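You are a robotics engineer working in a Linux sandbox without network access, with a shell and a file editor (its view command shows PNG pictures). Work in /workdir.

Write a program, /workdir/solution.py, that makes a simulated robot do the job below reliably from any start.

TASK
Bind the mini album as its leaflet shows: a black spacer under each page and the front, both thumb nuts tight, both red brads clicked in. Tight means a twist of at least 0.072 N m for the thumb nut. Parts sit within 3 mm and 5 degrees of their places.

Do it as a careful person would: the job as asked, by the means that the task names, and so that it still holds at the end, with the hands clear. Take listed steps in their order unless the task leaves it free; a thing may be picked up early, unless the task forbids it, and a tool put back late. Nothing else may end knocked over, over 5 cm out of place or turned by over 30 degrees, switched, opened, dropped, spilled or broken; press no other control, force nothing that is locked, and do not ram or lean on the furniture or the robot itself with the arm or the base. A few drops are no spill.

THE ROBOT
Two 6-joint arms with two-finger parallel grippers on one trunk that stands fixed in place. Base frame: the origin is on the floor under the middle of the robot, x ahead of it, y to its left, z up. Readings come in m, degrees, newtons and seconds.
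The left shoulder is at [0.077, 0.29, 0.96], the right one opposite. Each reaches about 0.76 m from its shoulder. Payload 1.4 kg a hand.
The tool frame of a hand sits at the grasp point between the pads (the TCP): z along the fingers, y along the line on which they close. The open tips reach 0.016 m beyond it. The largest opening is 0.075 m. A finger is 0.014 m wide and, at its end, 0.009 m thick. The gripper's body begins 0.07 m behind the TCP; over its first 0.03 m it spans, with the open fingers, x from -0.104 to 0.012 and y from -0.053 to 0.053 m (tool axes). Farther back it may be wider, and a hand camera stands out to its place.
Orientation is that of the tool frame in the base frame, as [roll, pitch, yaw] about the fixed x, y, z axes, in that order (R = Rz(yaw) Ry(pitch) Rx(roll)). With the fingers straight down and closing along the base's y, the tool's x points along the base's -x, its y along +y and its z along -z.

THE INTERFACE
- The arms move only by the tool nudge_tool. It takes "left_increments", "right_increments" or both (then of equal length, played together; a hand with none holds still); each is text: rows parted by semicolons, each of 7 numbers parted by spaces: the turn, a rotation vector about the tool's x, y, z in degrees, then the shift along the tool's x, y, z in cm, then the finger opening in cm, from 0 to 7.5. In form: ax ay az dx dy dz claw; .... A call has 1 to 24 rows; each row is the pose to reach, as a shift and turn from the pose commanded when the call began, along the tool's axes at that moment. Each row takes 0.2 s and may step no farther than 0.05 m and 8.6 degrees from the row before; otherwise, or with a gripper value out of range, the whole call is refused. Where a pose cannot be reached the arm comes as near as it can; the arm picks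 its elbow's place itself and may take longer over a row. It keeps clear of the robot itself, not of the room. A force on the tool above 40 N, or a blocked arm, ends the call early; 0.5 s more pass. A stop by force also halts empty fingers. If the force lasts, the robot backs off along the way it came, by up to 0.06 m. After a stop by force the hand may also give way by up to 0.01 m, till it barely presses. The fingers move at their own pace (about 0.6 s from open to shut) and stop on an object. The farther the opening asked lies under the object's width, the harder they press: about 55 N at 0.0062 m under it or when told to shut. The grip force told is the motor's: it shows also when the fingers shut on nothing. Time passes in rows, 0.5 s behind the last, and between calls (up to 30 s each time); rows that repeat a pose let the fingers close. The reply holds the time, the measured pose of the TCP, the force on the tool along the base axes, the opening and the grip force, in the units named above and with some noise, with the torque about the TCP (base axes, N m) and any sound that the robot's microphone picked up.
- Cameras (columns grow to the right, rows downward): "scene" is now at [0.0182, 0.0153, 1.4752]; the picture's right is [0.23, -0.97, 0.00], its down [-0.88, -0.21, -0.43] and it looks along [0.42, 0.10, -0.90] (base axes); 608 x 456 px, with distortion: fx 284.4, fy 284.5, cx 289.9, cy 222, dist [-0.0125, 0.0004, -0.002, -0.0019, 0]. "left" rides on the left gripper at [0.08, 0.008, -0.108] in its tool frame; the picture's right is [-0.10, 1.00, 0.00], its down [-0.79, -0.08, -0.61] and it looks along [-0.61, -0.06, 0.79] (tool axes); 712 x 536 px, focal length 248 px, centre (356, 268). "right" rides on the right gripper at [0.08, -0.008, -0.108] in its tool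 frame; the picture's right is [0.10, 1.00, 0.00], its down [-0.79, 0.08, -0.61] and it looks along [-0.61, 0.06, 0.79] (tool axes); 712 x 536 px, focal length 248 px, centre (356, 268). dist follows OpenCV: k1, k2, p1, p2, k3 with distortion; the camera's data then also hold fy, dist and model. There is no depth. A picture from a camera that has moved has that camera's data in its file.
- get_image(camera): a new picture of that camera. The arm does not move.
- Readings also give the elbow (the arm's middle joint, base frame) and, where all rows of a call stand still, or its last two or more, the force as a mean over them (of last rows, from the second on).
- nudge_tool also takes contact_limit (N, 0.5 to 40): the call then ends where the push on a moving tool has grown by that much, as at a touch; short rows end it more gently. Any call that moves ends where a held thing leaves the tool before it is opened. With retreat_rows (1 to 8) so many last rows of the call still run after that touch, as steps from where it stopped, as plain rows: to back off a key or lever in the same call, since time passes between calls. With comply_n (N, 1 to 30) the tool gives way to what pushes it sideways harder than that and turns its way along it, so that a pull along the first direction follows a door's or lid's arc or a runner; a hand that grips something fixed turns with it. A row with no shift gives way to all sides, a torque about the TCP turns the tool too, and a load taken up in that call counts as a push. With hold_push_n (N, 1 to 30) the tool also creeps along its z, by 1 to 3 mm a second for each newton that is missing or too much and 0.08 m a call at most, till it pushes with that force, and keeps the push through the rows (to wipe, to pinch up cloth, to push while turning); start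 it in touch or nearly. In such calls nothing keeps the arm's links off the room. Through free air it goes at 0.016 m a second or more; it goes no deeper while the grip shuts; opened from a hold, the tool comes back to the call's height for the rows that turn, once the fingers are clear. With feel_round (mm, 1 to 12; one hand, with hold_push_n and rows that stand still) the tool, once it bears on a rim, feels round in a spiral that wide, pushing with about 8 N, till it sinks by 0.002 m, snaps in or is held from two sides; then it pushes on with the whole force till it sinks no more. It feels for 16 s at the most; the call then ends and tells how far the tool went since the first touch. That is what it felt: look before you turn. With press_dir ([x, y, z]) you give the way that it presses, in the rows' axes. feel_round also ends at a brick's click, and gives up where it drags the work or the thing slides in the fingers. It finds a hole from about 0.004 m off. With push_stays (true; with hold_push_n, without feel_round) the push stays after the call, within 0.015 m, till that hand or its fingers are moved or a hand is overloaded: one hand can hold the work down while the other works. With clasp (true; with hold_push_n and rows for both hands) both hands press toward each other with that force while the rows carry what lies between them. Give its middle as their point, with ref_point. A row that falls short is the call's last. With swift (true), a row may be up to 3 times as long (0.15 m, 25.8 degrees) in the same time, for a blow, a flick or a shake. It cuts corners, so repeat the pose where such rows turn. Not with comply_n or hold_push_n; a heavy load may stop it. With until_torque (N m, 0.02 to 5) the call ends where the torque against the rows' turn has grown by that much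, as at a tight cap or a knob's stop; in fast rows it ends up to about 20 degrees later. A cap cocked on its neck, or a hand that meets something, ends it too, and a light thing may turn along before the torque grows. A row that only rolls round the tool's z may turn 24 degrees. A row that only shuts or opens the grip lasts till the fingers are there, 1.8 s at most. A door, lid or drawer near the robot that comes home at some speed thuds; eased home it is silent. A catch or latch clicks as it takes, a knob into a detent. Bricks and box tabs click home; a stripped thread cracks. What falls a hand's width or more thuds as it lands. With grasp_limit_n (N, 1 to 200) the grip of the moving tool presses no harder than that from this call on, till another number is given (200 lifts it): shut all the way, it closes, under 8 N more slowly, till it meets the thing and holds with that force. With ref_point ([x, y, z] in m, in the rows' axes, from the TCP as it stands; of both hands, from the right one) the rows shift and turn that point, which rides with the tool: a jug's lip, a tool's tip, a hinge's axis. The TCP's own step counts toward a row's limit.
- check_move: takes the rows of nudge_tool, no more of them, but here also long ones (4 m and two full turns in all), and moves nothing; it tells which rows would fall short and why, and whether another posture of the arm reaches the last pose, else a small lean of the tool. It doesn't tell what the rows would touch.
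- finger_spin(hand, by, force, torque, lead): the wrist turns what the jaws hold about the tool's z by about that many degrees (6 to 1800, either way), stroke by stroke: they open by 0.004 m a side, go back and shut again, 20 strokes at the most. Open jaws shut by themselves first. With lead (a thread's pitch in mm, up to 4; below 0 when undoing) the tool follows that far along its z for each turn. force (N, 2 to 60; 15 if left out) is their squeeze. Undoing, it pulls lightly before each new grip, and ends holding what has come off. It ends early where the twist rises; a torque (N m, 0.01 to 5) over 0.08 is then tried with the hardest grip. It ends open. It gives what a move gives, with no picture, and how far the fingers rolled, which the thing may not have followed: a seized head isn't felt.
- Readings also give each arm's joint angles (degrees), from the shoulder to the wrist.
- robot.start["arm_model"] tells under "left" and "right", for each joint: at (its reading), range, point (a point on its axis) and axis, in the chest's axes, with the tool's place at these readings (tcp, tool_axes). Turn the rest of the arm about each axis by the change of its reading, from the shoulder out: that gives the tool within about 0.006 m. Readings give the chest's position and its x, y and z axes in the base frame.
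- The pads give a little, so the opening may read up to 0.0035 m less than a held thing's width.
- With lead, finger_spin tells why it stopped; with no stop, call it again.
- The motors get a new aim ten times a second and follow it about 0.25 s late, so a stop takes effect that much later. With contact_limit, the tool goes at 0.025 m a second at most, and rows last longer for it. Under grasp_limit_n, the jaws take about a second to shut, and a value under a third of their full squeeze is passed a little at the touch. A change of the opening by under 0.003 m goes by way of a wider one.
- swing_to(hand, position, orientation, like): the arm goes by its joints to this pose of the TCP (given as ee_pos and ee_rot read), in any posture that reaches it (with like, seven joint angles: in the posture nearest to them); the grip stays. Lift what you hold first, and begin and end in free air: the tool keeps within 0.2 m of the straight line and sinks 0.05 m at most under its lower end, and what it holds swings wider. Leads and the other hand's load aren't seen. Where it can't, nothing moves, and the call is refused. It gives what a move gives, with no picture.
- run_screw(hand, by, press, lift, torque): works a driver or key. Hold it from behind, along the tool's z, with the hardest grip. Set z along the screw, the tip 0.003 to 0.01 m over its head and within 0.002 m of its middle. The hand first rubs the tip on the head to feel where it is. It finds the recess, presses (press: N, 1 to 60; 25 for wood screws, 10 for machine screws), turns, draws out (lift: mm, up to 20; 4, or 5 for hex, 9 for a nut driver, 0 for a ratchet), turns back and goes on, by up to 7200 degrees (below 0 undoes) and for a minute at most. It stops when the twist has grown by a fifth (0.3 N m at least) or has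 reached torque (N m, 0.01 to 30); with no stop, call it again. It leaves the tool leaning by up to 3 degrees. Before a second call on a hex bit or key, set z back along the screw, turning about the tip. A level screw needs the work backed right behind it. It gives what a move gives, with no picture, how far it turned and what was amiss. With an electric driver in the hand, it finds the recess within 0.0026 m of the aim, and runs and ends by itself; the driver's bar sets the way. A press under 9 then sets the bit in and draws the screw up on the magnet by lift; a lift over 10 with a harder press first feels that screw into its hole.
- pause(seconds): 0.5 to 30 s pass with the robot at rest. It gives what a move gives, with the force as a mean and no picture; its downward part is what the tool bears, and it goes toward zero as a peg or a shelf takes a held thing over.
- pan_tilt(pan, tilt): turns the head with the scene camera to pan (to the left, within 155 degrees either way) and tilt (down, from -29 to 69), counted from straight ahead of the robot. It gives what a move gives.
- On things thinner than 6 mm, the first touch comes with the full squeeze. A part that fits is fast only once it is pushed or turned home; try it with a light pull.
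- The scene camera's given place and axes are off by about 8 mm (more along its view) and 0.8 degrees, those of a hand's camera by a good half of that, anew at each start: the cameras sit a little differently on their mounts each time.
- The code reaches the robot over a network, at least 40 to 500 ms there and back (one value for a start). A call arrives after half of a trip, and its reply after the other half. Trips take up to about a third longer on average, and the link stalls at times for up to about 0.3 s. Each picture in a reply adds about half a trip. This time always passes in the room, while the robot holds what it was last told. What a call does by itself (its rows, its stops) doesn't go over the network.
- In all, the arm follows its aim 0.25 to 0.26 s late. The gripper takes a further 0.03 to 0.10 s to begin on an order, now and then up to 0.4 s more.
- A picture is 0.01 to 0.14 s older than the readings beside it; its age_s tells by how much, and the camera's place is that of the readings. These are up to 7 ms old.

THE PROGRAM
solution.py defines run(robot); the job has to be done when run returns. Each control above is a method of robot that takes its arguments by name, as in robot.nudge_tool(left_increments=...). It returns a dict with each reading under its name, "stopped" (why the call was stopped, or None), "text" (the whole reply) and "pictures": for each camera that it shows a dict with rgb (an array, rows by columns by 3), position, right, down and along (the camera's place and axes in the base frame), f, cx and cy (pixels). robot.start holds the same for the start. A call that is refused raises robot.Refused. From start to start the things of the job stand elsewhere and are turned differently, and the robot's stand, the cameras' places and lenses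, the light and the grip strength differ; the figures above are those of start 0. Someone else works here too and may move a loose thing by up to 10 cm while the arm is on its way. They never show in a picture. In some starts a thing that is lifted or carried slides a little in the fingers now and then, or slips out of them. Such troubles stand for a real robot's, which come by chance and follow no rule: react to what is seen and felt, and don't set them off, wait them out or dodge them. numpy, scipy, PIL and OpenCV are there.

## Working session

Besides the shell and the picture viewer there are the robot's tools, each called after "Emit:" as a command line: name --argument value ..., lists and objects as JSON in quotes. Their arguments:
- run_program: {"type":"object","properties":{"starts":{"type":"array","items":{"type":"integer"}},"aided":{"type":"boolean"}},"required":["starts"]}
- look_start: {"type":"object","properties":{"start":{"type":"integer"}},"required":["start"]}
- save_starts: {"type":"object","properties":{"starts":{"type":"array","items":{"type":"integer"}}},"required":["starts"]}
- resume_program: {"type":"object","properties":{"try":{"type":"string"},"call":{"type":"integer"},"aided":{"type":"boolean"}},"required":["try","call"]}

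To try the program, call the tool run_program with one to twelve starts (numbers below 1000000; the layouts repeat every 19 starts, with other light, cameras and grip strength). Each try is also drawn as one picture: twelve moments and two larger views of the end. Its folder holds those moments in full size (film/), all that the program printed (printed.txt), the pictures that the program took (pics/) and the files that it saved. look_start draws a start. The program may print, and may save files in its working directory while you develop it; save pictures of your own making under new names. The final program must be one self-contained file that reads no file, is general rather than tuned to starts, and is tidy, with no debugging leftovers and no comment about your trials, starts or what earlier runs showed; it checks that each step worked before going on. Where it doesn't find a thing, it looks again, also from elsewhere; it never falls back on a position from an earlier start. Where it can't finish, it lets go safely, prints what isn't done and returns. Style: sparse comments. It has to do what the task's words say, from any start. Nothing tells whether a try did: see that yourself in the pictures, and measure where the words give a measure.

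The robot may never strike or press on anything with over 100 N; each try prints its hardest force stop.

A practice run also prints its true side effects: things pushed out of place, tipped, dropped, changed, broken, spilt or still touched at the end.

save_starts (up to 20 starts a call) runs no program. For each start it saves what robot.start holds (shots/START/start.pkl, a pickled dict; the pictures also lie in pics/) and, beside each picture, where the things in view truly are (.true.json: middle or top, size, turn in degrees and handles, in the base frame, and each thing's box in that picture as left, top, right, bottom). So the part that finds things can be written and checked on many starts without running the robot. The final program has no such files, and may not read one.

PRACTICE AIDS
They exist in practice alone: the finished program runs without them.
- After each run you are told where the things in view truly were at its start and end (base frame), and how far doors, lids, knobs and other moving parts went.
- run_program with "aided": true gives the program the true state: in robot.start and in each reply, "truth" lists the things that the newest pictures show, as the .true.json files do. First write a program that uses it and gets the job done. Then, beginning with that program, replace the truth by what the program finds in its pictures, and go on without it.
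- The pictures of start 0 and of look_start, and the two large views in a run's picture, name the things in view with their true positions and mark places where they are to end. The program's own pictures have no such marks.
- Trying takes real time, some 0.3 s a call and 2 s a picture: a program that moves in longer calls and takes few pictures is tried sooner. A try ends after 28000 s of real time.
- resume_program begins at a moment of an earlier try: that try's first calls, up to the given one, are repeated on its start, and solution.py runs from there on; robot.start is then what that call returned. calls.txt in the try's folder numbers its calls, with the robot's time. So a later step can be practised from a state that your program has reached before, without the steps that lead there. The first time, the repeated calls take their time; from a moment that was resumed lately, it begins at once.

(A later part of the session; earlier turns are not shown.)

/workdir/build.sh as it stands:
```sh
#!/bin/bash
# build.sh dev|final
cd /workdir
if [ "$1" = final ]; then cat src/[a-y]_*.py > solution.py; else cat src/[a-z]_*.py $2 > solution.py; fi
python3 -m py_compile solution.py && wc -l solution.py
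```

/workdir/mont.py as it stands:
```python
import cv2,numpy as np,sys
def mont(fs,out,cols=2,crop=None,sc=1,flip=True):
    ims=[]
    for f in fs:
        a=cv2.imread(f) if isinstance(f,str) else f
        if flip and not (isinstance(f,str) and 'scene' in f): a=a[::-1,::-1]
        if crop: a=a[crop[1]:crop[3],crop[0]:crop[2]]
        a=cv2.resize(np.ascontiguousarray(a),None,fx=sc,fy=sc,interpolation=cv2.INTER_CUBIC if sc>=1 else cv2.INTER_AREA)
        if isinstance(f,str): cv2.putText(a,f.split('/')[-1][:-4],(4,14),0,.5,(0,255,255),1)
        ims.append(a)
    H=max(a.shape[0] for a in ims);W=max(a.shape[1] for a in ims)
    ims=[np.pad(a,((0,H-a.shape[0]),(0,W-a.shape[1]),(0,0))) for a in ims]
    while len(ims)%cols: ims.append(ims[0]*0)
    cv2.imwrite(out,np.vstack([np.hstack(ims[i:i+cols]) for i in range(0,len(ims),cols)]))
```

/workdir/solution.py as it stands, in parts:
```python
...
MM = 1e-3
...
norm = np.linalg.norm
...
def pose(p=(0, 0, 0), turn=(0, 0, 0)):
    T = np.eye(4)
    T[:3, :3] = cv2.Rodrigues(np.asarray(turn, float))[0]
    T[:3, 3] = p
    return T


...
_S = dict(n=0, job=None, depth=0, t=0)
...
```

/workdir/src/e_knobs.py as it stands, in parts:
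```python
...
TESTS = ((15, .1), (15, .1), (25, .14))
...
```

```bash
cd /workdir && cat src/d_task.py
```

```text
# ---------------------------------------------------------------- the job

PAGES = ('blue', 'red', 'cream', 'green')       # the leaflet's order, from the back up
HALF_TURN = level((0, 0, 0), np.pi)
BITE = 5.5 * MM                                 # how far the fingertips reach below a sheet's top face
SHOULDER = 8.7 * MM                             # where a post widens, from its tip
GOOD = .72                                      # share of an outline that has to be found
SWAYS = ((0, 2.5), (1.5, 2.5), (2.5, 0), (2.5, 1.5), (1.2, 1))
REACH = 103 * DEG                               # how far the wrist rolls either way on a nut


def lowest(hand):
    return apply(hand, np.array(box(-6, 6, 0, 0, TIP, TIP)) * MM)[:, 2].min()


def grip_pose(ahead, heading, tilt, height):
    """The hand in a thing's frame, its fingertips so far ahead of the middle and reaching down to a height."""
    hand = hand_pose((0, 0, 0), heading, tilt)
    tips = apply(hand, (0, 0, TIP * MM))
    return moved(hand, (ahead * np.cos(heading) - tips[0], ahead * np.sin(heading) - tips[1], height - lowest(hand)))


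class Part:
    def __init__(self, name, shapes, width, height):
        self.name, self.shapes, self.width = name, shapes, width * MM
        self.height = height * MM               # of its frame over the table, as it is laid out
        self.opening = min(self.width + 18 * MM, OPEN)
        self.T = None
        self.barred, self.refuted = [], []


class Sheet(Part):
    """A flat part that goes on the posts."""

    def __init__(self, name, shapes, width, thickness):
        super().__init__(name, shapes, width, 13 + thickness)
        self.thickness = thickness * MM
        self.strip = name == 'spacer'
        self.holes = np.array([(s * HOLE_X, 0 if self.strip else HOLE_Y, -thickness) for s in (-1, 1)]) * MM

    def grips(self, _):
        """Ways to hold it clear of the rails it lies on, each with its cost."""
        for heading in (0, np.pi):
            for tilt in (15, 20, 25, 30, 35) if self.strip else (-15, -10, 0, 10, 15, 20, 25, 30):
                for offset in (0,) if self.strip else (0, -12, 12, -48, 48):
                    cost = abs(tilt - 10) * .4 + abs(offset) * .4 + 8 * (offset > 20)
                    yield cost, grip_pose(offset * MM, heading, tilt * DEG, -BITE)


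class Knob(Part):
    """A nut or a brad; its frame is in the middle of the face that it stands on."""

    def __init__(self, name, shapes, width, height, place, clear):
        super().__init__(name, shapes, width, height)
        self.place, self.clear = np.array(place) * MM, clear * MM
        self.doubt, self.upright, self.started = None, False, False

    def put(self, T, across, up):
        self.T, self.doubt = level(T[:3, 3], 0), np.diag([across, across, up]) ** 2

    def grips(self, bearing):
        for tilt in (0,) if self.upright else (0, 15, 20, 25, 30, 35, 40, 44, 47, 50, 52):
            for aside in (0, -20, 20):
                ahead = 3 * MM if tilt else 0
                yield tilt * .5 + abs(aside) * .1, grip_pose(ahead, bearing + aside * DEG, tilt * DEG, self.clear)


class Job:
    def __init__(self, robot):
        self.robot = robot
        self.arms = [Arm(robot, 'right'), Arm(robot, 'left')]
        self.album = self.table = self.block = None
        self.height = 0.0
        self.todo, self.done, self.vacant = [], [], []
        for name in PAGES + ('front',):
            shapes, thickness = (front_model(), COVER) if name == 'front' else (page_model(name), CARD)
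            self.todo += [Sheet('spacer', spacer_model(), 16, STRIP), Sheet(name, shapes, 2 * HALF_WIDTH, thickness)]
        self.todo += [Knob('nut', nut_model(), 18, 0, (s * HOLE_X, HOLE_Y), 3) for s in (-1, 1)]
        self.todo += [Knob('brad', brad_model(), 14.4, BLOCK, (s * BRAD_X, BRAD_Y), 1.5) for s in (-1, 1)]

    def left(self, name):
        return [part for part in self.todo if part.name == name]

    def seat(self, part):
        """A part's place on the album as it now stands."""
        if isinstance(part, Knob):
            return pose((*part.place, self.height))
        return pose((0, HOLE_Y * MM - part.holes[0, 1], self.height + part.thickness))

    def album_model(self):
        sheets = [part for part in self.done if isinstance(part, Sheet)]
        knobs = [part for part in self.done if isinstance(part, Knob)]
        model = back_model()
        for sheet in sheets:
            model += placed(sheet.shapes if sheet in sheets[-2:] else sheet.shapes[:1], sheet.seat, .5)
        capped = sum(part.name == 'nut' and (part in knobs or part.started) for part in self.done + self.todo)
        model += posts(self.height / MM)[capped:]
        return model + [s for knob in knobs for s in placed(knob.shapes, knob.seat, .5)]

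    # ------------------------------------------------------------ getting about

    def travel(self, arm, target):
        safe = self.album[2, 3] + (68 + 12 * (self.height > 28 * MM)) * MM
        if apart(arm.tool(), target) > 30 * MM or norm(turn_of(inv(arm.tool()) @ target)) > 15 * DEG:
            arm.rise(safe)
            high = above(target, max(safe - target[2, 3], 0))
            arm.go(target if arm.solve(high) is None else high, 12 * MM)
        if arm.miss(target) > 4 * MM:
            arm.go(target)

    def hover(self, arm, spot, heading, tilt):
        """Takes up a viewpoint, or the nearest one that the arm reaches."""
        inward = np.r_[arm.points[0, :2] - spot[:2], 0]
        poses = (hand_pose(spot + share * inward, heading, tilt) for share in np.arange(0, .4, .03))
        target = next((T for T in poses if arm.ease(T) > 3), None)
        if target is not None:
            self.travel(arm, target)
        return arm.look(self.table)

    def park(self, arm):
        if not arm.parked:
            if self.album is not None:
                arm.rise(self.album[2, 3] + 110 * MM)
            arm.go(arm.chest @ hand_pose((.25, .37 if arm.side == 'left' else -.37, .04), 0), 20 * MM)
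            arm.parked = True

    def use(self, arm):
        for other in self.arms:
            if other is not arm:
                self.park(other)
        arm.parked = False

    def plan(self, part, start, goals):
        """The cheapest way to carry a part from start to one of the goals: cost, arm, grip and goal."""
        def ease(T):
            return min(arm.ease(above(T @ grip, h), part.opening) for h in (0, 55 * MM))

        best = None
        options = [(cost + 6 * arm.parked, arm, grip) for arm in self.arms for cost, grip in part.grips(arm.bearing(start))]
        for cost, arm, grip in sorted(options, key=lambda option: option[0]):
            if best and cost + 4 > best[0]:
                break
            first = ease(start)
            if first < 3 or any(arm is other and np.allclose(start @ grip, T, atol=.03) for other, T in part.barred):
                continue
            for goal in goals:
                room = min(first, ease(goal))
                if room > 3 and (best is None or cost + 200 / room < best[0]):
                    best = cost + 200 / room, arm, grip, goal
        return best

    # ------------------------------------------------------------ finding things

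    def overview(self):
        for arm in self.arms:
            self.park(arm)
        picture = self.robot.get_image(camera='scene')['pictures']['scene']
        view = View(picture, camera_of(picture))
        view.hide([shape(box(0, PLATE_EDGE / MM, -400, 400, PLATE_TOP / MM, PLATE_TOP / MM), 'black')], self.arms[0].chest, 3)
        for arm in self.arms:
            view.hide([shape(box(-110, 110, -70, 70, -250, 20), 'black')], arm.tool())
        return view

    def find_album(self):
        middle = self.arms[0].chest[:3, 3] + (.42, 0, -.2)
        for pan in (None, 0, -25, 25):
            if pan is not None:
                self.robot.pan_tilt(pan=pan, tilt=62)
            view = self.overview().balance(middle, .25)
            starts = [search(view, back_model(), middle + (0, 0, z), .22, ALL_ROUND[::2], step=3 * MM)[0][1] for z in (-.04, 0, .04)]
            found = best_of(fit(view, back_model(), T @ flip, spread(15, 30, .3, 5), (5, 4, 3, 3, 2, 1.5))
                            for T in starts for flip in (np.eye(4), HALF_TURN))
            if found.score > .5:
                self.album = level(found.T[:3, 3], yaw_of(found.T))
                self.table = self.album[2, 3] - HOLDER_DEPTH * MM
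                view.balance(self.album[:3, 3], .25)
                for name in ('front',) + PAGES + ('spacer', 'brad', 'nut'):
                    self.survey(view, name, self.album[:2, 3], .45, .05)
                return
        raise Trouble('the album is not in view')

    def survey(self, view, name, middle, radius, least):
        """Looks for the loose parts of a name in a view."""
        alike = self.left(name)
        if not alike:
            return
        view.hide(self.album_model(), self.album)
        for part in self.todo:
            if part.name != name and part.T is not None:
                view.hide(part.shapes[:1], part.T)
        shapes, count = (block_model(len(alike)), 1) if name == 'brad' else (alike[0].shapes, len(alike))
        places = spot(view, shapes, np.r_[middle, self.table + alike[0].height], radius, count + 3)
        places = [(merit * .4 ** sum(apart(T, R) < 35 * MM for R in alike[0].refuted), T) for merit, T in places]
        places = sorted(places, key=lambda place: -place[0])[:count]
        places = [T for merit, T in places if merit > max(least, .55 * places[0][0])]
        if name == 'brad' and places:
            self.set_block(places[0], 8 * MM)
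        for part, T in zip(alike * (name != 'brad'), sorted(places, key=lambda T: -T[0, 3])):
            if isinstance(part, Knob):
                part.put(T, 10 * MM, 3 * MM)
            else:
                part.T = level(T[:3, 3], yaw_of(T))

    def set_block(self, T, doubt):
        """Places the brads' block, and with it the brads: the nearer one first."""
        self.block = level(T[:3, 3], yaw_of(T))
        brads = self.left('brad')
        places = [self.block @ pose((x * MM, 0, 0)) for x in (-BLOCK_X, BLOCK_X)[:len(brads)]]
        for brad, place in zip(brads, sorted(places, key=lambda T: norm(T[:2, 3] - self.arms[0].points[0, :2]))):
            brad.put(place, doubt, doubt / 2)

    def find(self, part):
        """Looks for a missing part with the scene camera, then with the hands' cameras."""
        if len(part.refuted) < 3:
            self.survey(self.overview().balance(self.album[:3, 3], .25), part.name, self.album[:2, 3], .5, .05)
        for arm, reach, aside in ((0, .5, -10), (0, .42, 30), (0, .36, -30), (1, .36, -5), (1, .25, 15), (1, .38, 35)):
            if part.T is not None:
                return
            arm = self.arms[arm]
            self.use(arm)
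            arm.claw = OPEN
            bearing = arm.bearing(self.album) + aside * DEG
            place = np.r_[arm.points[0, :2] + reach * np.array([np.cos(bearing), np.sin(bearing)]), self.table + .15]
            self.survey(self.hover(arm, place, bearing, 30 * DEG), part.name, place[:2], .28, .15)

    def lose(self, part):
        part.refuted.append(part.T)
        part.T = None

    # ------------------------------------------------------------ measuring

    def calibrate(self, arm):
        """Views of the album from several sides tell the arm's errors."""
        def match(view, flip, shift):
            found = measure(view, self.album_model(), moved(self.album @ flip, shift), 50 * MM)
            for lift in (18, -18, 36, -36):
                if found.score < GOOD + .1:
                    guess = moved(self.album @ flip, shift + (0, 0, lift * MM))
                    found = best_of([found, measure(view, self.album_model(), guess, 50 * MM)])
            return found

        self.use(arm)
        arm.claw = OPEN
        bearing = arm.bearing(self.album)
        views = []
        for ahead, aside, height, turn, tilt in ((0, 0, 120, 0, 0), (-20, 40, 90, 75, 15), (60, 0, 95, 0, 25),
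                                                 (-20, -40, 90, -75, 15), (-40, 0, 85, 0, 0)):
            place = apply(level(self.album[:3, 3], bearing), np.array([ahead, aside, height]) * MM)
            views.append(self.hover(arm, place, bearing + turn * DEG, tilt * DEG))
        flips = (np.eye(4),) if any(a.calibrated for a in self.arms) else (np.eye(4), HALF_TURN)
        first = best_of(match(views[0], flip, np.zeros(3)) for flip in flips)
        shift = (first.T - self.album)[:3, 3] * (first.score > GOOD)
        if first.score > GOOD + .15:
            flips = [flip for flip in flips if abs(wrap(yaw_of(first.T) - yaw_of(self.album @ flip))) < 90 * DEG]
        trials = [[match(view, flip, shift) for view in views] for flip in flips]
        side = int(np.argmax([sum(f.score for f in fits) for fits in trials]))
        good = [(view, found) for view, found in zip(views, trials[side]) if found.score > GOOD]
        if len(good) < 3 or not arm.seat_camera(views):
            return
        self.album = self.album @ flips[side]
        for view, found in good:
            arm.forget(0)
            arm.learn(view, found, self.album)
        arm.calibrated = True

    def sight_album(self, arm, view):
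        found = measure(view, self.album_model(), self.album)
        if found.score < GOOD and found.seen > 250:
            found = best_of([found, measure(view, self.album_model(), self.album, 15 * MM, 4)])
        good = found.score > GOOD - .1 and (found.seen > 250 or norm((found.T - self.album)[:3, 3]) < 4 * MM)
        if good:
            arm.learn(view, found, self.album)
        return good

    def recognise(self, view, shapes, guess, tries):
        """The true pose of a long part near the guess, sought within growing radii, turns and other heights."""
        for radius, turn, lift in tries:
            flips = (np.eye(4), HALF_TURN) if radius else (np.eye(4),)
            found = best_of(measure(view, shapes, above(guess @ flip, lift * MM), radius * MM, turn) for flip in flips)
            if found.score > GOOD and found.seen > 80 and agreement(view, shapes, found.T) > .5:
                return found.T
        return None

    def sight(self, arm, sheet, tries):
        view = arm.look(self.table)
        if self.height and apart(sheet.T, self.album) > 70 * MM:
            view.hide(self.album_model(), self.album)
        found = self.recognise(view, sheet.shapes, sheet.T, tries)
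        if found is not None:
            flipped = sheet.strip and abs(wrap(yaw_of(found) - yaw_of(sheet.T))) > 90 * DEG
            sheet.T = found @ HALF_TURN if flipped else found
        return found is not None

    def sight_held(self, arm, part):
        """Measures how the part sits in the fingers, and gives the view with the part masked."""
        view = arm.look(self.table)
        if abs(arm.width - part.width) > 5 * MM:
            raise Trouble('the %s is not in the fingers' % part.name)
        guess = arm.tool() @ arm.held
        if isinstance(part, Knob):
            found = fit(view, part.shapes, guess, spread(.25, 2, .5, .1), (7, 5, 4, 3, 2, 1.5))
        else:
            found = measure(view, part.shapes, guess)
            for x, angle in ((0, 6), (0, -6), (6, 0), (-6, 0), (0, 14), (0, -14), (12, 0), (-12, 0)):
                if found.score < GOOD + .05:
                    found = best_of([found, measure(view, part.shapes, guess @ pose((x * MM, 0, 0), (0, angle * DEG, 0)))])
            if found.score < GOOD - .1:
                raise Trouble('the %s is not seen in the fingers' % part.name)
            arm.held = inv(arm.tool()) @ found.T
        view.hide(part.shapes, found.T)
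        return view

    def check(self, arm, part):
        return self.sight_album(arm, self.sight_held(arm, part))

    # ------------------------------------------------------------ handling

    def reach(self, arm, target, across, below, over):
        def there():
            off = (arm.tool() - target)[:3, 3]
            return norm(off[:2]) < across and -below < off[2] < over

        arm.go(target, tries=8, until=there)
        arm.relax()

    def seize(self, arm, part):
        arm.grip(0, 50)
        if abs(arm.width - part.width) > 4 * MM:
            arm.grip(part.opening)
            return False
        arm.held = inv(arm.tool()) @ part.T
        arm.held[1, 3] = 0
        return True

    def lift(self, arm):
        arm.go(above(arm.tool(), 12 * MM), tries=1, pace=8 * MM)

    def let_go(self, arm, part):
        arm.relax()
        arm.grip(part.width + 9 * MM)
        arm.held = None
        arm.go(above(arm.tool(), 25 * MM), tries=1, pace=12 * MM)

    def lay_down(self, arm, part, goal):
        self.travel(arm, above(goal @ inv(arm.held), 12 * MM))
        self.sight_held(arm, part)
        self.reach(arm, goal @ inv(arm.held), 2 * MM, 2 * MM, MM)
        self.let_go(arm, part)
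        part.T = goal

    def sway(self, along, across):
        """Two swings along the album's sides, the larger one first."""
        swings = self.album[:3, :2].T * [[along * MM], [across * MM]]
        return swings if along > across else swings[::-1]

    # ------------------------------------------------------------ the sheets

    def take(self, arm, sheet, grip):
        """Picks a sheet up; False if it does not lie as it was thought to."""
        self.use(arm)
        arm.claw = sheet.opening
        self.travel(arm, above(sheet.T @ grip, 45 * MM))
        before = sheet.T
        if not self.sight(arm, sheet, ((22, 12, 0), (22, 12, -14), (130, 90, 0), (130, 90, -14))):
            self.lose(sheet)
            return False
        if apart(before, sheet.T) > 30 * MM or abs(wrap(yaw_of(before) - yaw_of(sheet.T))) > 15 * DEG:
            return False
        arm.go(above(sheet.T @ grip, 14 * MM), 2 * MM, tries=2)
        before = sheet.T
        if not self.sight(arm, sheet, ((0, 0, 0), (12, 8, 0))) or apart(before, sheet.T) > 8 * MM:
            return False
        if sheet.T[2, 3] < self.table + 8 * MM:
            self.reach(arm, above(sheet.T @ grip, BITE), 2.5 * MM, 2 * MM, 2 * MM)
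            arm.press(above(sheet.T @ grip, BITE - sheet.thickness), 1.5)
        else:
            self.reach(arm, sheet.T @ grip, 2.5 * MM, 2 * MM, .8 * MM)
        return self.seize(arm, sheet)

    def hole_offsets(self, arm, sheet):
        """From the posts' tips to the underside of the holes."""
        holes = apply(inv(self.album) @ arm.tool() @ arm.held, sheet.holes)
        return holes[np.argsort(holes[:, 0])] - np.array([(s * HOLE_X, HOLE_Y, POST) for s in (-1, 1)]) * MM

    def thread(self, arm, sheet, goal):
        """Lowers a sheet over the posts' tips, past their shoulders and down to the stack."""
        def hand(depth, aside=0.0):
            return moved(goal, self.album[:3, :3] @ (0, aside, POST * MM - self.height - depth)) @ inv(arm.held)

        if apart(sheet.T, goal) > 4 * MM:
            self.travel(arm, hand(-14 * MM, (-12 if sheet.strip else -22) * MM))
            self.check(arm, sheet)
            arm.go(hand(-4 * MM), tries=1, pace=15 * MM)
        self.check(arm, sheet)
        floor = self.album[2, 3] + self.height + (PANEL * MM if sheet.strip else 0) + 1.2 * MM
        for attempt in range(30):
            off = self.hole_offsets(arm, sheet)
            depth, astray = -off[:, 2].max(), norm(off[:, :2], axis=1).max() > 4.5 * MM
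            bottom = min(POST * MM - self.height, lowest(hand(0)) - floor)
            sway = self.sway(*SWAYS[np.random.randint(len(SWAYS))])
            if astray and off[:, 2].min() < MM:
                arm.go(above(arm.tool(), 5 * MM - off[:, 2].min()), tries=1, pace=8 * MM)
            elif depth < 2 * MM:
                arm.feel(hand(-2.5 * MM), 8 * MM, sway)
            elif depth < SHOULDER + 1.6 * MM:
                arm.feel(hand(SHOULDER - 3 * MM), min(9 * MM, bottom - SHOULDER + 6 * MM), sway)
            elif depth < bottom - 2.5 * MM:
                arm.press(hand(bottom), .3 * (attempt > 6), 10)
            else:
                return self.let_go(arm, sheet)
            self.check(arm, sheet)
        raise Trouble('the %s does not go down the posts' % sheet.name)

    def seated(self, arm, sheet, goal):
        """Sees whether a sheet that was let go lies in its place."""
        view = arm.look(self.table)
        found = fit(view, sheet.shapes, goal, spread(1, 3, 2, .5), (8, 6, 4, 3, 2, 1.5))
        for lift, angle in ((6, 0), (4, 5), (4, -5), (14, 0), (POST - SHOULDER / MM - self.height / MM, 0)):
            if found.score < GOOD + .1:
                guess = above(goal, lift * MM) @ pose(turn=(0, angle * DEG, 0))
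                other = fit(view, sheet.shapes, guess, spread(1, 5, 3, .5), (8, 6, 4, 3, 2, 1.5))
                found = other if other.score > found.score + .08 else found
        relative = inv(view.camera) @ found.T
        view.hide(sheet.shapes, found.T)
        self.sight_album(arm, view)
        sheet.T = view.camera @ relative
        return found.score < GOOD or apply(inv(goal) @ sheet.T, sheet.holes)[:, 2].max() + sheet.thickness < 5 * MM

    def bind(self, sheet):
        seat = self.album @ self.seat(sheet)
        goals = [seat, seat @ HALF_TURN] if sheet.strip else [seat]
        hanging = apart(sheet.T, seat) < 4 * MM
        if hanging:
            goals = [min(goals, key=lambda T: abs(wrap(yaw_of(T) - yaw_of(sheet.T))))]
        way = self.plan(sheet, sheet.T, goals)
        direct = way is not None
        if not direct or way[0] > 50:
            stops = [T @ flip for T in self.vacant if .05 < apart(T, sheet.T) < .15 for flip in (np.eye(4), HALF_TURN)]
            onward = [self.plan(sheet, T, goals) for T in stops]
            detour = self.plan(sheet, sheet.T, [T for T, then in zip(stops, onward) if then and then[0] < 50])
            if detour:
                way, direct = detour, False
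        if way is None:
            self.lose(sheet)
            raise Trouble('the %s lies out of reach' % sheet.name)
        _, arm, grip, goal = way
        try:
            if not self.take(arm, sheet, grip):
                return False
        except Trouble:
            sheet.barred.append((arm, sheet.T @ grip))
            raise
        if not hanging:
            self.lift(arm)
        if not direct:
            self.lay_down(arm, sheet, goal)
            return False
        if not sheet.strip and not hanging:
            self.vacant.append(sheet.T)
        self.thread(arm, sheet, goal)
        return self.seated(arm, sheet, goal)
```

```bash
cd /workdir && cat src/e_knobs.py
```

```text
    # ------------------------------------------------------------ nuts and brads

    def sight_knob(self, arm, knob, radius=0.0):
        """Refines a knob's place by one more view; a view tells its direction well and its distance poorly."""
        view = arm.look(self.table)
        if apart(knob.T, self.album) < 60 * MM:
            hidden = view.hidden.copy()
            view.hide(knob.shapes, knob.T, 5)
            self.sight_album(arm, view)
            view.hidden = hidden
        else:
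            view.hide(self.album_model(), self.album)
        if knob.name == 'brad' and radius:
            tries = ((25, 12, 0), (25, 12, -10), (25, 12, 10), (120, 90, 0))
            block = self.recognise(view, block_model(len(self.left('brad'))), self.block, tries)
            if block is None:
                return False
            self.set_block(block, 2 * MM)
        elif radius:
            knob.T = above(search(view, knob.shapes, knob.T[:3, 3] + (0, 0, 6 * MM), radius, [0])[0][1], -6 * MM)
        found = fit(view, knob.shapes, knob.T, spread(5, 5, .3, .1), (10, 8, 6, 4, 3, 2, 1.5))
        if found.score < .55 or agreement(view, knob.shapes, found.T) < .3:
            return False
        ray = found.T[:3, 3] + (0, 0, 6 * MM) - view.camera[:3, 3]
        noise = np.outer(ray, ray) * .025 ** 2 + np.eye(3) * (.3 * MM) ** 2
        doubt = knob.doubt + np.eye(3) * (.4 * MM) ** 2
        gain = doubt @ inv(doubt + noise)
        knob.T, knob.doubt = moved(knob.T, gain @ (found.T - knob.T)[:3, 3]), doubt - gain @ doubt
        return True

    def take_knob(self, arm, knob, grip):
        self.use(arm)
        arm.claw = knob.opening
        for height, radius in ((45, 28), (18, 0), (7, 0)):
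            self.travel(arm, above(knob.T @ grip, height * MM))
            before = knob.T
            if not self.sight_knob(arm, knob, radius * MM):
                self.lose(knob)
                return False
            if apart(before, knob.T) > 30 * MM or arm.ease(knob.T @ grip, knob.opening) < 0:
                return False
        self.reach(arm, knob.T @ grip, 1.2 * MM, MM, MM)
        self.sight_knob(arm, knob)
        if arm.miss(knob.T @ grip) > 1.6 * MM:
            self.reach(arm, knob.T @ grip, 1.2 * MM, MM, MM)
        return self.seize(arm, knob)

    def tow(self, arm, brad, other):
        """Draws the block nearer by the brad in the fingers, if the other one stands too far out."""
        outward = np.r_[other.T[:2, 3] - arm.points[0, :2], 0]
        for shift in np.arange(0, 45, 5) * MM:
            way = -outward / norm(outward) * shift
            plan = self.plan(other, moved(other.T, way), [self.album @ self.seat(other)])
            if plan and lean_of(plan[2]) > np.pi - 48 * DEG:
                break
        if shift > 10 * MM:
            before = arm.tool()
            arm.play([before] * 4 + between(before, moved(before, way), 16), np.r_[1, 2, np.full(18, 3)])
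            arm.relax()
            way = (arm.tool() - before)[:3, 3] * (1, 1, 0)
            self.block, brad.T, other.T = (moved(T, way) for T in (self.block, brad.T, other.T))

    def fetch(self, knob, place):
        """Picks a knob up so that it can be set on a place; gives the arm and the knob's pose there."""
        way = self.plan(knob, knob.T, [level(place[:3, 3], turn * DEG) for turn in (0, 30, -30)])
        if way is None:
            way = self.plan(knob, moved(knob.T, (-20 * MM, 0, 0)), [level(place[:3, 3], 0)])
        if way is None:
            self.lose(knob)
            raise Trouble('the %s lies out of reach' % knob.name)
        _, arm, grip, goal = way
        if not self.take_knob(arm, knob, grip):
            return None
        if knob.name == 'brad' and len(self.left('brad')) > 1:
            other = self.left('brad')[1]
            self.tow(arm, knob, other)
            if apart(self.block @ pose((-BLOCK_X * MM, 0, 0)), other.T) > BLOCK_X * MM:
                self.block = self.block @ HALF_TURN
        self.lift(arm)
        return arm, goal

    def offset(self, arm, goal):
        return (arm.tool() @ arm.held - goal)[:3, 3]

    def enter(self, arm, knob, goal, rim, depth):
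        """Feels a knob onto its post or into its hole, till it is so far below the height where it would catch."""
        self.travel(arm, above(goal, rim + 10 * MM) @ inv(arm.held))
        self.check(arm, knob)
        arm.go(above(goal, rim + 4 * MM) @ inv(arm.held), tries=1)
        self.check(arm, knob)
        for attempt in range(10):
            sway = self.sway(*((1.2, 2.2), (2.2, 1.2), (1, 3.5))[attempt % 3])
            arm.feel(above(goal, rim + 1.5 * MM) @ inv(arm.held), 5.5 * MM, sway, .3)
            self.check(arm, knob)
            off = self.offset(arm, goal)
            if off[2] < rim - depth and norm(off[:2]) < 3.5 * MM:
                return
        raise Trouble('the %s does not find its way in' % knob.name)

    def start_nut(self, nut):
        """Sets a nut on its post with the fingers upright; gives the arm, which still holds it."""
        label = self.album @ pose((0, -8 * MM, self.height))
        got = self.fetch(nut, label)
        if not got:
            return None
        arm, goal = got
        if lean_of(arm.held) < np.pi - 4 * DEG:
            self.travel(arm, above(goal, 12 * MM) @ inv(arm.held))
            self.check(arm, nut)
            arm.go(above(goal, 3 * MM) @ inv(arm.held), 1.5 * MM)
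            self.check(arm, nut)
            arm.press(goal @ inv(arm.held), 1, 6)
            nut.put(level(np.r_[(arm.tool() @ arm.held)[:2, 3], label[2, 3]], 0), 1.5 * MM, .3 * MM)
            self.let_go(arm, nut)
            nut.upright = True
            return None
        seat = self.album @ self.seat(nut)
        heading = yaw_of(inv(arm.held)) + np.pi
        goal = level(seat[:3, 3], arm.bearing(seat) + REACH - heading)
        self.enter(arm, nut, goal, self.album[2, 3] + POST * MM - seat[2, 3], 1.3 * MM)
        return arm

    def roll(self, arm, seat, begin, end, rows, force, **options):
        """Rolls the hand about a post, between headings counted from the arm's bearing."""
        now = inv(level(seat[:3, 3], arm.bearing(seat) + begin)) @ arm.tool()
        ahead, height = (now[0, 3], lowest(now)) if force else (0, 4.5 * MM)
        speeds = np.r_[0, 0, .4, .8, np.ones(rows - 6), .6, .2] if force else np.r_[.3, np.ones(rows - 3), .5, .15]
        grip = grip_pose(ahead, 0, 0, height)
        path = [level(seat[:3, 3], arm.bearing(seat) + begin + t * (end - begin)) @ grip for t in np.cumsum(speeds) / speeds.sum()]
        return arm.play(path, force * np.r_[.5, np.ones(rows - 3), .5, 0], swift=True, **options)

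    def nut_height(self, arm, nut, seat):
        """How far a nut on its post stands over the front."""
        view = arm.look(self.table)
        hidden = view.hidden.copy()
        view.hide(nut.shapes, nut.T, 5)
        self.sight_album(arm, view)
        view.hidden = hidden
        found = fit(view, nut.shapes, nut.T, spread(.4, 3, .5, .1), (7, 5, 4, 3, 2, 1.5))
        if found.score < .5 or apart(found.T, seat) > 3 * MM:
            return None
        nut.T = above(seat, found.T[2, 3] - seat[2, 3])
        return nut.T[2, 3] - seat[2, 3]

    def heading(self, arm, seat):
        return wrap(yaw_of(arm.tool()) + np.pi - arm.bearing(seat))

    def screw_on(self, nut):
        seat = self.album @ self.seat(nut)
        arm = self.start_nut(nut)
        if not arm:
            return False
        nut.started, nut.T = True, above(seat, self.offset(arm, seat)[2])
        stops = 0
        for stroke in range(22):
            squeeze, limit = TESTS[stops]
            arm.grip(0, squeeze)
            stopped = self.roll(arm, seat, self.heading(arm, seat), -REACH, 24 if stops else 20, 3, until_torque=limit)
            arm.held = None
            arm.grip(nut.opening)
            self.nut_height(arm, nut, seat)
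            stops += stopped
            if stops == len(TESTS):
                break
            self.roll(arm, seat, self.heading(arm, seat), REACH, 13, 0)
            self.nut_height(arm, nut, seat)
            target = level(seat[:3, 3], arm.bearing(seat) + REACH) @ grip_pose(0, 0, 0, 4.5 * MM)
            if apart(arm.tool(), target) > 1.5 * MM or abs((arm.tool() - target)[2, 3]) > 2.5 * MM:
                self.reach(arm, target, 1.5 * MM, 2.5 * MM, 2.5 * MM)
        self.let_go(arm, nut)
        return True

    def click_in(self, brad):
        seat = self.album @ self.seat(brad)
        got = self.fetch(brad, seat)
        if not got:
            return False
        arm, goal = got
        self.enter(arm, brad, goal, PIN * MM, 1.5 * MM)
        for force in (3, 6, 10, 15, 20, 26):
            arm.press(goal @ inv(arm.held), force)
            heard = 'click' in arm.reply['text']
            self.check(arm, brad)
            if heard:
                break
        self.let_go(arm, brad)
        brad.put(seat, .3 * MM, 4 * MM)
        self.sight_knob(arm, brad)
        return True

    # ------------------------------------------------------------ the whole

    def recover(self, part):
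        """Puts back what is still in the fingers, and lifts the hands clear."""
        for arm in self.arms:
            if arm.held is not None and abs(arm.width - part.width) < 5 * MM:
                arm.rise(self.album[2, 3] + 68 * MM)
                self.lay_down(arm, part, part.T)
            elif arm.held is not None:
                arm.held = part.T = None
            if not arm.parked:
                arm.rise(self.album[2, 3] + 80 * MM)

    def fit_part(self, part):
        step = dict(nut=self.screw_on, brad=self.click_in).get(part.name, self.bind)
        for _ in range(10):
            try:
                if part.T is None:
                    self.find(part)
                if part.T is not None and step(part):
                    return
            except Trouble as trouble:
                print(trouble)
                try:
                    self.recover(part)
                except Trouble as trouble:
                    print(trouble)
        raise Trouble('the %s is not fitted' % part.name)

    def work(self):
        self.find_album()
        for arm in reversed(self.arms):
            for _ in range(3):
                if not arm.calibrated:
                    self.calibrate(arm)
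            if not arm.calibrated:
                raise Trouble('the %s camera does not make out the album' % arm.side)
        while self.todo:
            part = self.todo[0]
            self.fit_part(part)
            part.seat = self.seat(part)
            self.height += part.thickness if isinstance(part, Sheet) else 0
            self.done.append(self.todo.pop(0))
        for arm in self.arms:
            self.park(arm)


TESTS = ((15, .1), (15, .1), (25, .14))


def run(robot):
    Job(robot).work()
```

```bash
cd /workdir && cat src/z_debug.py; cat x2.py; cat tr.sh; ls runs
```

```text
# ---- dev only
import pickle, traceback, time as _time
np.set_printoptions(suppress=True, linewidth=200, precision=2)
_U = spread(1, 1, 1, 1)
_S = dict(n=0, job=None, depth=0, t=0)
_LOG = []
_F = open('trace.txt', 'w')


def _p(*a):
    print('%5.0f' % _S['t'], ' ' * _S['depth'], *a, flush=True, file=_F)


def _draw(view, items, sc=2, pad=25):
    im = cv2.resize(np.clip(view.rgb[..., ::-1] * 125, 0, 255).astype('u1'), None, fx=sc, fy=sc, interpolation=cv2.INTER_CUBIC); U = []
    for shapes, C, hidden in items:
        keep = view.hidden; view.hidden = hidden
        for s, p, n in outline(view, shapes, C):
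            if len(p) < 3: continue
            u = view.pixels(apply(C, p)); o, w = trace(view, s, u, n, 2); U.append(u)
            for a, b, c in zip(u, o, w): cv2.circle(im, tuple(np.round(((a + .5) * sc - .5) * 4).astype(int)), 3, (0, 255, 0) if c > .3 and abs(b) < 1 else (0, 0, 255), -1, cv2.LINE_AA, 2)
        view.hidden = keep
    return im


def _flush():
    v = _S.get('view')
    if v is not None and v.fits:
        items = [(s, C, h) for sc, s, C, h in v.fits.values()]
        im = _draw(v, items)
        cv2.imwrite('o%03d.jpg' % v.num, im if v.dist is not None else im[::-1, ::-1][230:, 200:-200], [1, 85])
    _S['view'] = None


_init0 = View.__init__
def _init(self, picture, camera):
    _init0(self, picture, camera); _flush(); _S['n'] += 1; self.num = _S['n']; self.fits = {}; _S['view'] = self
View.__init__ = _init
_fit0 = fit
def fit(view, shapes, start, sigma, reaches=(5, 4, 3, 2, 1.5)):
    f = _fit0(view, shapes, start, sigma, reaches)
    k = (shapes[0].colour, len(shapes))
    if reaches[-1] <= 1.5:
        if f.score >= view.fits.get(k, (0,))[0]: view.fits[k] = (f.score, shapes, inv(view.camera) @ f.T, view.hidden.copy())
        _LOG.append(('fit', view.num, k, view.camera, start, f))
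        if _S.get('quiet') != view.num or 1: _S.setdefault('fits', []).append((view.num, k[0], round(f.score, 2), f.seen, twist(inv(start) @ f.T) / _U))
    return f
_look0 = Arm.look
def _look(self, table):
    v = _look0(self, table)
    _LOG.append(('look', v.num, self.side, v.picture if _KEEP else None, v.camera, self.tool(), self.mount, self.width, self.q, self.lag, self.read, self.held, table, _S['t']))
    return v
Arm.look = _look
_KEEP = False


def _fits():
    F = _S.pop('fits', [])
    best = {}
    for f in F: best.setdefault(f[:2], []).append(f)
    for k, L in best.items():
        b = max(L, key=lambda f: f[2]); _p('  o%03d' % b[0], *b[1:], '(%d fits)' % len(L) if len(L) > 1 else '')


def _wrap(cls, name, after=None, before=None, nest=True):
    if not hasattr(cls, name): return
    f0 = getattr(cls, name)
    def f(self, *a, **k):
        if before: _fits(); _p(name, before(self, *a, **k))
        _S['depth'] += nest
        try: r = f0(self, *a, **k)
        except Trouble as e:
            _fits(); _p(name, 'TROUBLE', e); raise
        finally: _S['depth'] -= nest
        if after: _fits(); _p(name, '->', after(self, r, *a, **k))
        return r
    setattr(cls, name, f)


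def _xyz(T): return 'None' if T is None else '%s yaw %.1f lean %.1f' % (np.round(T[:3, 3] * 1000, 1), yaw_of(T) / DEG, lean_of(T) / DEG)
_sense0 = Arm.sense
def _sense(self, reply):
    _sense0(self, reply); _S['t'] = reply['t']
    _LOG.append(('sense', self.side, self.q, self.read, reply[self.side + '_wrist_force'], reply[self.side + '_wrist_torque'], self.width, reply['t']))
    txt = reply['text']
    for line in txt.split('\n'):
        if line.strip() and not line.startswith(('t:', 'left_', 'right_', 'chest', 'head pan', 'arm_model')) and 'stops so far' not in line and 'joints allow' not in line and _S['calls']: _p('TEXT', line[:600])
    if reply['stopped']: _p('STOPPED', reply['stopped'])
Arm.sense = _sense
_step0 = Arm.step
def _step(self, goal, pace, **k):
    q0, s0 = self.link(), self.slack
    r = _step0(self, goal, pace, **k)
    _LOG.append(('step', self.side, q0, goal, self.link(), s0))
    _S['steps'] = _S.get('steps', 0) + 1
    return r
Arm.step = _step
def _goafter(self, r, target, *a, **k):
    T = self.tool(); n = _S.pop('steps', 0)
    return '%s x%d off %s %s F %s w %.1f' % (np.round(target[:3, 3] * 1000), n, (T - target)[:3, 3] * 1000, turn_of(T @ inv(target)) / DEG, self.reply[self.side + '_wrist_force'], self.width * 1000)
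_wrap(Arm, 'go', _goafter, nest=False)
def _playafter(self, r, path, forces=0, **k):
    T = self.tool(); target = path[-1]; A = _S['job'].album[:3, :3].T
    return '%s off %s %s F %s M %s w %.1f f %.1f %s' % (r, A @ (T - target)[:3, 3] * 1000, A @ turn_of(T @ inv(target)) / DEG, self.reply[self.side + '_wrist_force'], self.reply[self.side + '_wrist_torque'], self.width * 1000, np.max(forces), k.get('until_torque', ''))
_wrap(Arm, 'play', _playafter, nest=False)
_wrap(Arm, 'feel', None, lambda s, top, d, sway, *a: 'sway %s' % np.round(abs(sway @ _S['job'].album[:3, :2]).sum(0) * 1000, 1), nest=False)
_wrap(Job, 'nut_height', lambda s, r, arm, nut, seat: '%s hand %s head %.0f' % (r and round(r * 1000, 2), apply(inv(seat) @ arm.tool(), (0, 0, TIP * MM)) * 1000, s.heading(arm, seat) / DEG), nest=False)
_wrap(Job, 'seated', lambda s, r, arm, sheet, goal: '%s %s' % (r, twist(inv(goal) @ sheet.T) / _U), nest=False)
_wrap(Job, 'find', lambda s, r, k: _xyz(k.T), lambda s, k: k.name)
_wrap(Arm, 'grip', lambda s, r, *a, **k: 'w %.1f f %s' % (s.width * 1000, s.reply[s.side + '_grip_force']), nest=False)
_learn0 = Arm.learn
def _learn(self, view, found, known):
    rel = inv(view.camera) @ found.T; b = twist(inv(known) @ self.actual(view.link) @ self.mount @ rel) / _U
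    _learn0(self, view, found, known); _fits()
    _p('learn', b, '->', twist(inv(known) @ view.camera @ rel) / _U)
Arm.learn = _learn
_wrap(Job, 'calibrate', lambda s, r, a: '%s J %s sag %s base %s tool %s' % (a.side, a.errors[:6] / DEG, a.errors[6:9] / DEG, a.errors[9:12] / MM, a.errors[12:18] / _U))
_wrap(Job, 'find_album', lambda s, r: _xyz(s.album) + '\n' + '\n'.join('      %s %s' % (h.name, _xyz(h.T)) for h in s.todo))
_wrap(Job, 'sight_knob', lambda s, r, arm, k, *a: '%s %s sd %s' % (r, _xyz(k.T), np.sqrt(np.diag(k.doubt)) * 1000), nest=False)
_wrap(Job, 'sight_fellow', lambda s, r, a, b, k: _xyz(k.T))
_wrap(Job, 'tow', lambda s, r, a, b, k: _xyz(k.T))
_wrap(Job, 'scout', lambda s, r, k: _xyz(k.T))
_wrap(Job, 'recover', lambda s, r, k: _xyz(k.T), lambda s, k: k.name)
_wrap(Job, 'plan', lambda s, r, sheet, *a: r and '%s cost %.0f %s grip %s tilt %.0f' % (sheet.name, r[0], r[1].side, np.round(r[2][:3, 3] * 1000), np.degrees(np.arcsin(r[2][2, 0])) * -1), nest=False)
_wrap(Job, 'sight', lambda s, r, arm, sheet, *a: '%s %s' % (r, _xyz(sheet.T)), nest=False)
_wrap(Job, 'check', lambda s, r, arm, part: (s.hole_offsets(arm, part) / MM).ravel() if isinstance(part, Sheet) else twist(inv(s.album @ s.seat(part)) @ arm.tool() @ arm.held) / _U, nest=False)
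_wrap(Job, 'take', lambda s, r, *a: r)
_wrap(Job, 'gaps', lambda s, r, *a: r if r is None else r / MM, nest=False)
_wrap(Job, 'pat', None, lambda s, a, *r: r)
for _n in ('bind', 'screw_on', 'click_in'): _wrap(Job, _n, None, lambda s, part: '==== %s call %d' % (part.name, _S['calls']))
class _Cap(Exception): pass
class _Proxy:
    def __init__(s, r): s.r = r; s.start = r.start; s.Refused = r.Refused
    def __getattr__(s, n):
        def f(**k):
            _S['calls'] += 1
            if _S['t'] > _S.get('cap', 1e9): raise _Cap('cap')
            return getattr(s.r, n)(**k)
        return f
_S['calls'] = 0
def run(robot):
    robot = _Proxy(robot)
    try:
        job = _S['job'] = Job(robot)
        if '_patch' in globals(): _patch(job, robot.start)
        job.work()
    except _Cap: print('cap; left', len(job.todo))
    except Exception: _fits(); print(traceback.format_exc()[-400:]); _p(traceback.format_exc())
    _flush(); pickle.dump([tuple(tuple(x) if isinstance(x, Fit) else x for x in l) for l in _LOG], open('log.pkl', 'wb'))

def _patch(job, start):
    if any(np.allclose(start['head pan, tilt'], k, atol=.11) for k in ([.5, 64.6], [11.7, 63.5], [-1.2, 63.4], [10.5, 63.4])):
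        job.todo = job.todo[8:10] + job.todo[12:]
#!/bin/bash
# tr.sh RUN from to [cols]
awk -v a=$2 -v b=$3 '$1+0>=a && $1+0<=b' /workdir/runs/$1/trace.txt | grep -v "learn\|walnut" | sed 's/  */ /g; s/\[ /[/g; s/ \]/]/g' | cut -c1-${4:-150}
002_start0
003_start0
003_start3
004_start0
005_start0
006_start0
006_start3
007_start0
007_start3
007_start9
008_start0
008_start9
009_start0
009_start12
009_start3
009_start7
010_start7
011_start3
012_start0
012_start11
012_start12
012_start18
012_start3
012_start4
012_start5
012_start7
```

```bash
cd /workdir && cat > x2.py <<'EOF'

_KEYS = {0: [13.4,64.4], 1: [-1,64.1], 2: [6.9,62.8], 3: [7.5,63.6], 4: [10.5,63.4], 5: [-1.2,63.4], 6: [-1.7,64.5], 7: [.8,64], 8: [1.1,63.1], 9: [.8,63.9], 10: [8.2,63.9], 11: [.5,64.6], 12: [-2,64.1], 13: [11.2,61.4], 14: [8.1,63.2], 15: [5.1,63.9], 16: [12.4,64.1], 17: [6.6,63.3], 18: [11.7,63.5]}
def _patch(job, start):
    global TESTS
    k = min(_KEYS, key=lambda k: norm(np.subtract(_KEYS[k], start['head pan, tilt'])))
    _S['cap'] = 700
    if k in (11, 18, 16):
        job.todo = job.todo[8:10] + job.todo[12:]
    if k in (0, 3, 15):
        job.todo = job.todo[10:12]
        job.height = 3.7 * MM
        job.seat = lambda part: pose((*part.place, 31 * MM))
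        if k == 15: TESTS = ((15, .1), (15, .1), (25, .15), (35, .25), (50, .4))
EOF
./build.sh dev x2.py; python3 -m pyflakes solution.py 2>&1 | head; cat replay.py; cat lib.py | head -40
```

```text
1588 solution.py
python3.13: No module named pyflakes
from lib import *
import os
class Run:
    def __init__(s,d):
        s.d=d='runs/'+d;s.L=pickle.load(open(d+'/log.pkl','rb'));s.looks={}
        P=sorted([f for f in os.listdir(d+'/pics') if f.endswith('.png') and 'scene' not in f and not f.startswith('000')],key=lambda f:int(f.split('_')[0]))
        for l,f in zip([l for l in s.L if l[0]=='look'],P): s.looks[l[1]]=(l,d+'/pics/'+f)
    def view(s,n):
        l,f=s.looks[n];j=json.load(open(f[:-4]+'.json'));j['rgb']=cv2.imread(f)[...,::-1]
        v=View(j,l[4]);v.tool,v.width,v.held,v.side,v.table=l[5],l[7],l[11],l[2],l[12];v.hide(gripper_model(l[7]),l[5]);return v.balance(np.r_[l[5][:2,3],l[12]],.15)
    def fits(s,n,colour):
        F=[l for l in s.L if l[0]=='fit' and l[1]==n and l[2][0]==colour]
        l=max(F,key=lambda l:l[5][2]);return s.looks[n][0][4]@inv(l[3])@l[5][0],l[5][2]
def crop(v,p,r,sc=6,gain=125):
    u=v.project(np.array(p)).astype(int);im=np.clip(v.rgb[...,::-1]*gain,0,255).astype('u1');im=np.pad(im,((200,200),(200,200),(0,0)));u=u+200
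    return cv2.resize(im[u[1]-r[1]:u[1]+r[1],u[0]-r[0]:u[0]+r[0]],None,fx=sc,fy=sc,interpolation=cv2.INTER_CUBIC)
import glob,pickle,json
from scipy.optimize import least_squares
src=''.join(open(f).read() for f in sorted(glob.glob('/workdir/src/[a-y]_*.py')))
exec(compile(src,'sol','exec'))
np.set_printoptions(suppress=True,linewidth=200,precision=2)
from mont import mont
def cam_of(pic):
    T=np.eye(4);T[:3,:3]=Rotation.from_matrix(np.array([pic['right'],pic['down'],pic['along']]).T).as_matrix();T[:3,3]=pic['position'];return T
def draw(view,items,sc=3,pad=15):
    im=cv2.resize(np.clip(view.rgb[...,::-1]*125,0,255).astype('u1'),None,fx=sc,fy=sc,interpolation=cv2.INTER_CUBIC);U=[]
    hid=cv2.resize(view.hidden,None,fx=sc,fy=sc,interpolation=cv2.INTER_NEAREST)
    cv2.drawContours(im,cv2.findContours(hid,cv2.RETR_LIST,cv2.CHAIN_APPROX_NONE)[0],-1,(255,0,255),1)
    for shapes,T in items:
        C=inv(view.camera)@T
        for s,p,n in outline(view,shapes,C):
            if len(p)<3: continue
            u=view.pixels(apply(C,p));o,w=trace(view,s,u,n,2);U.append(u)
            for a,b,c in zip(u,o,w): cv2.circle(im,tuple(np.round(((a+.5)*sc-.5)*4).astype(int)),3,(0,255,0) if c>.3 and abs(b)<1 else (0,0,255),-1,cv2.LINE_AA,2)
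    if not U: return im[::sc,::sc]
    U=np.vstack(U);a=np.maximum(U.min(0)-pad,0).astype(int)*sc;b=(U.max(0)+pad).astype(int)*sc
    return im[a[1]:b[1],a[0]:b[0]]
```

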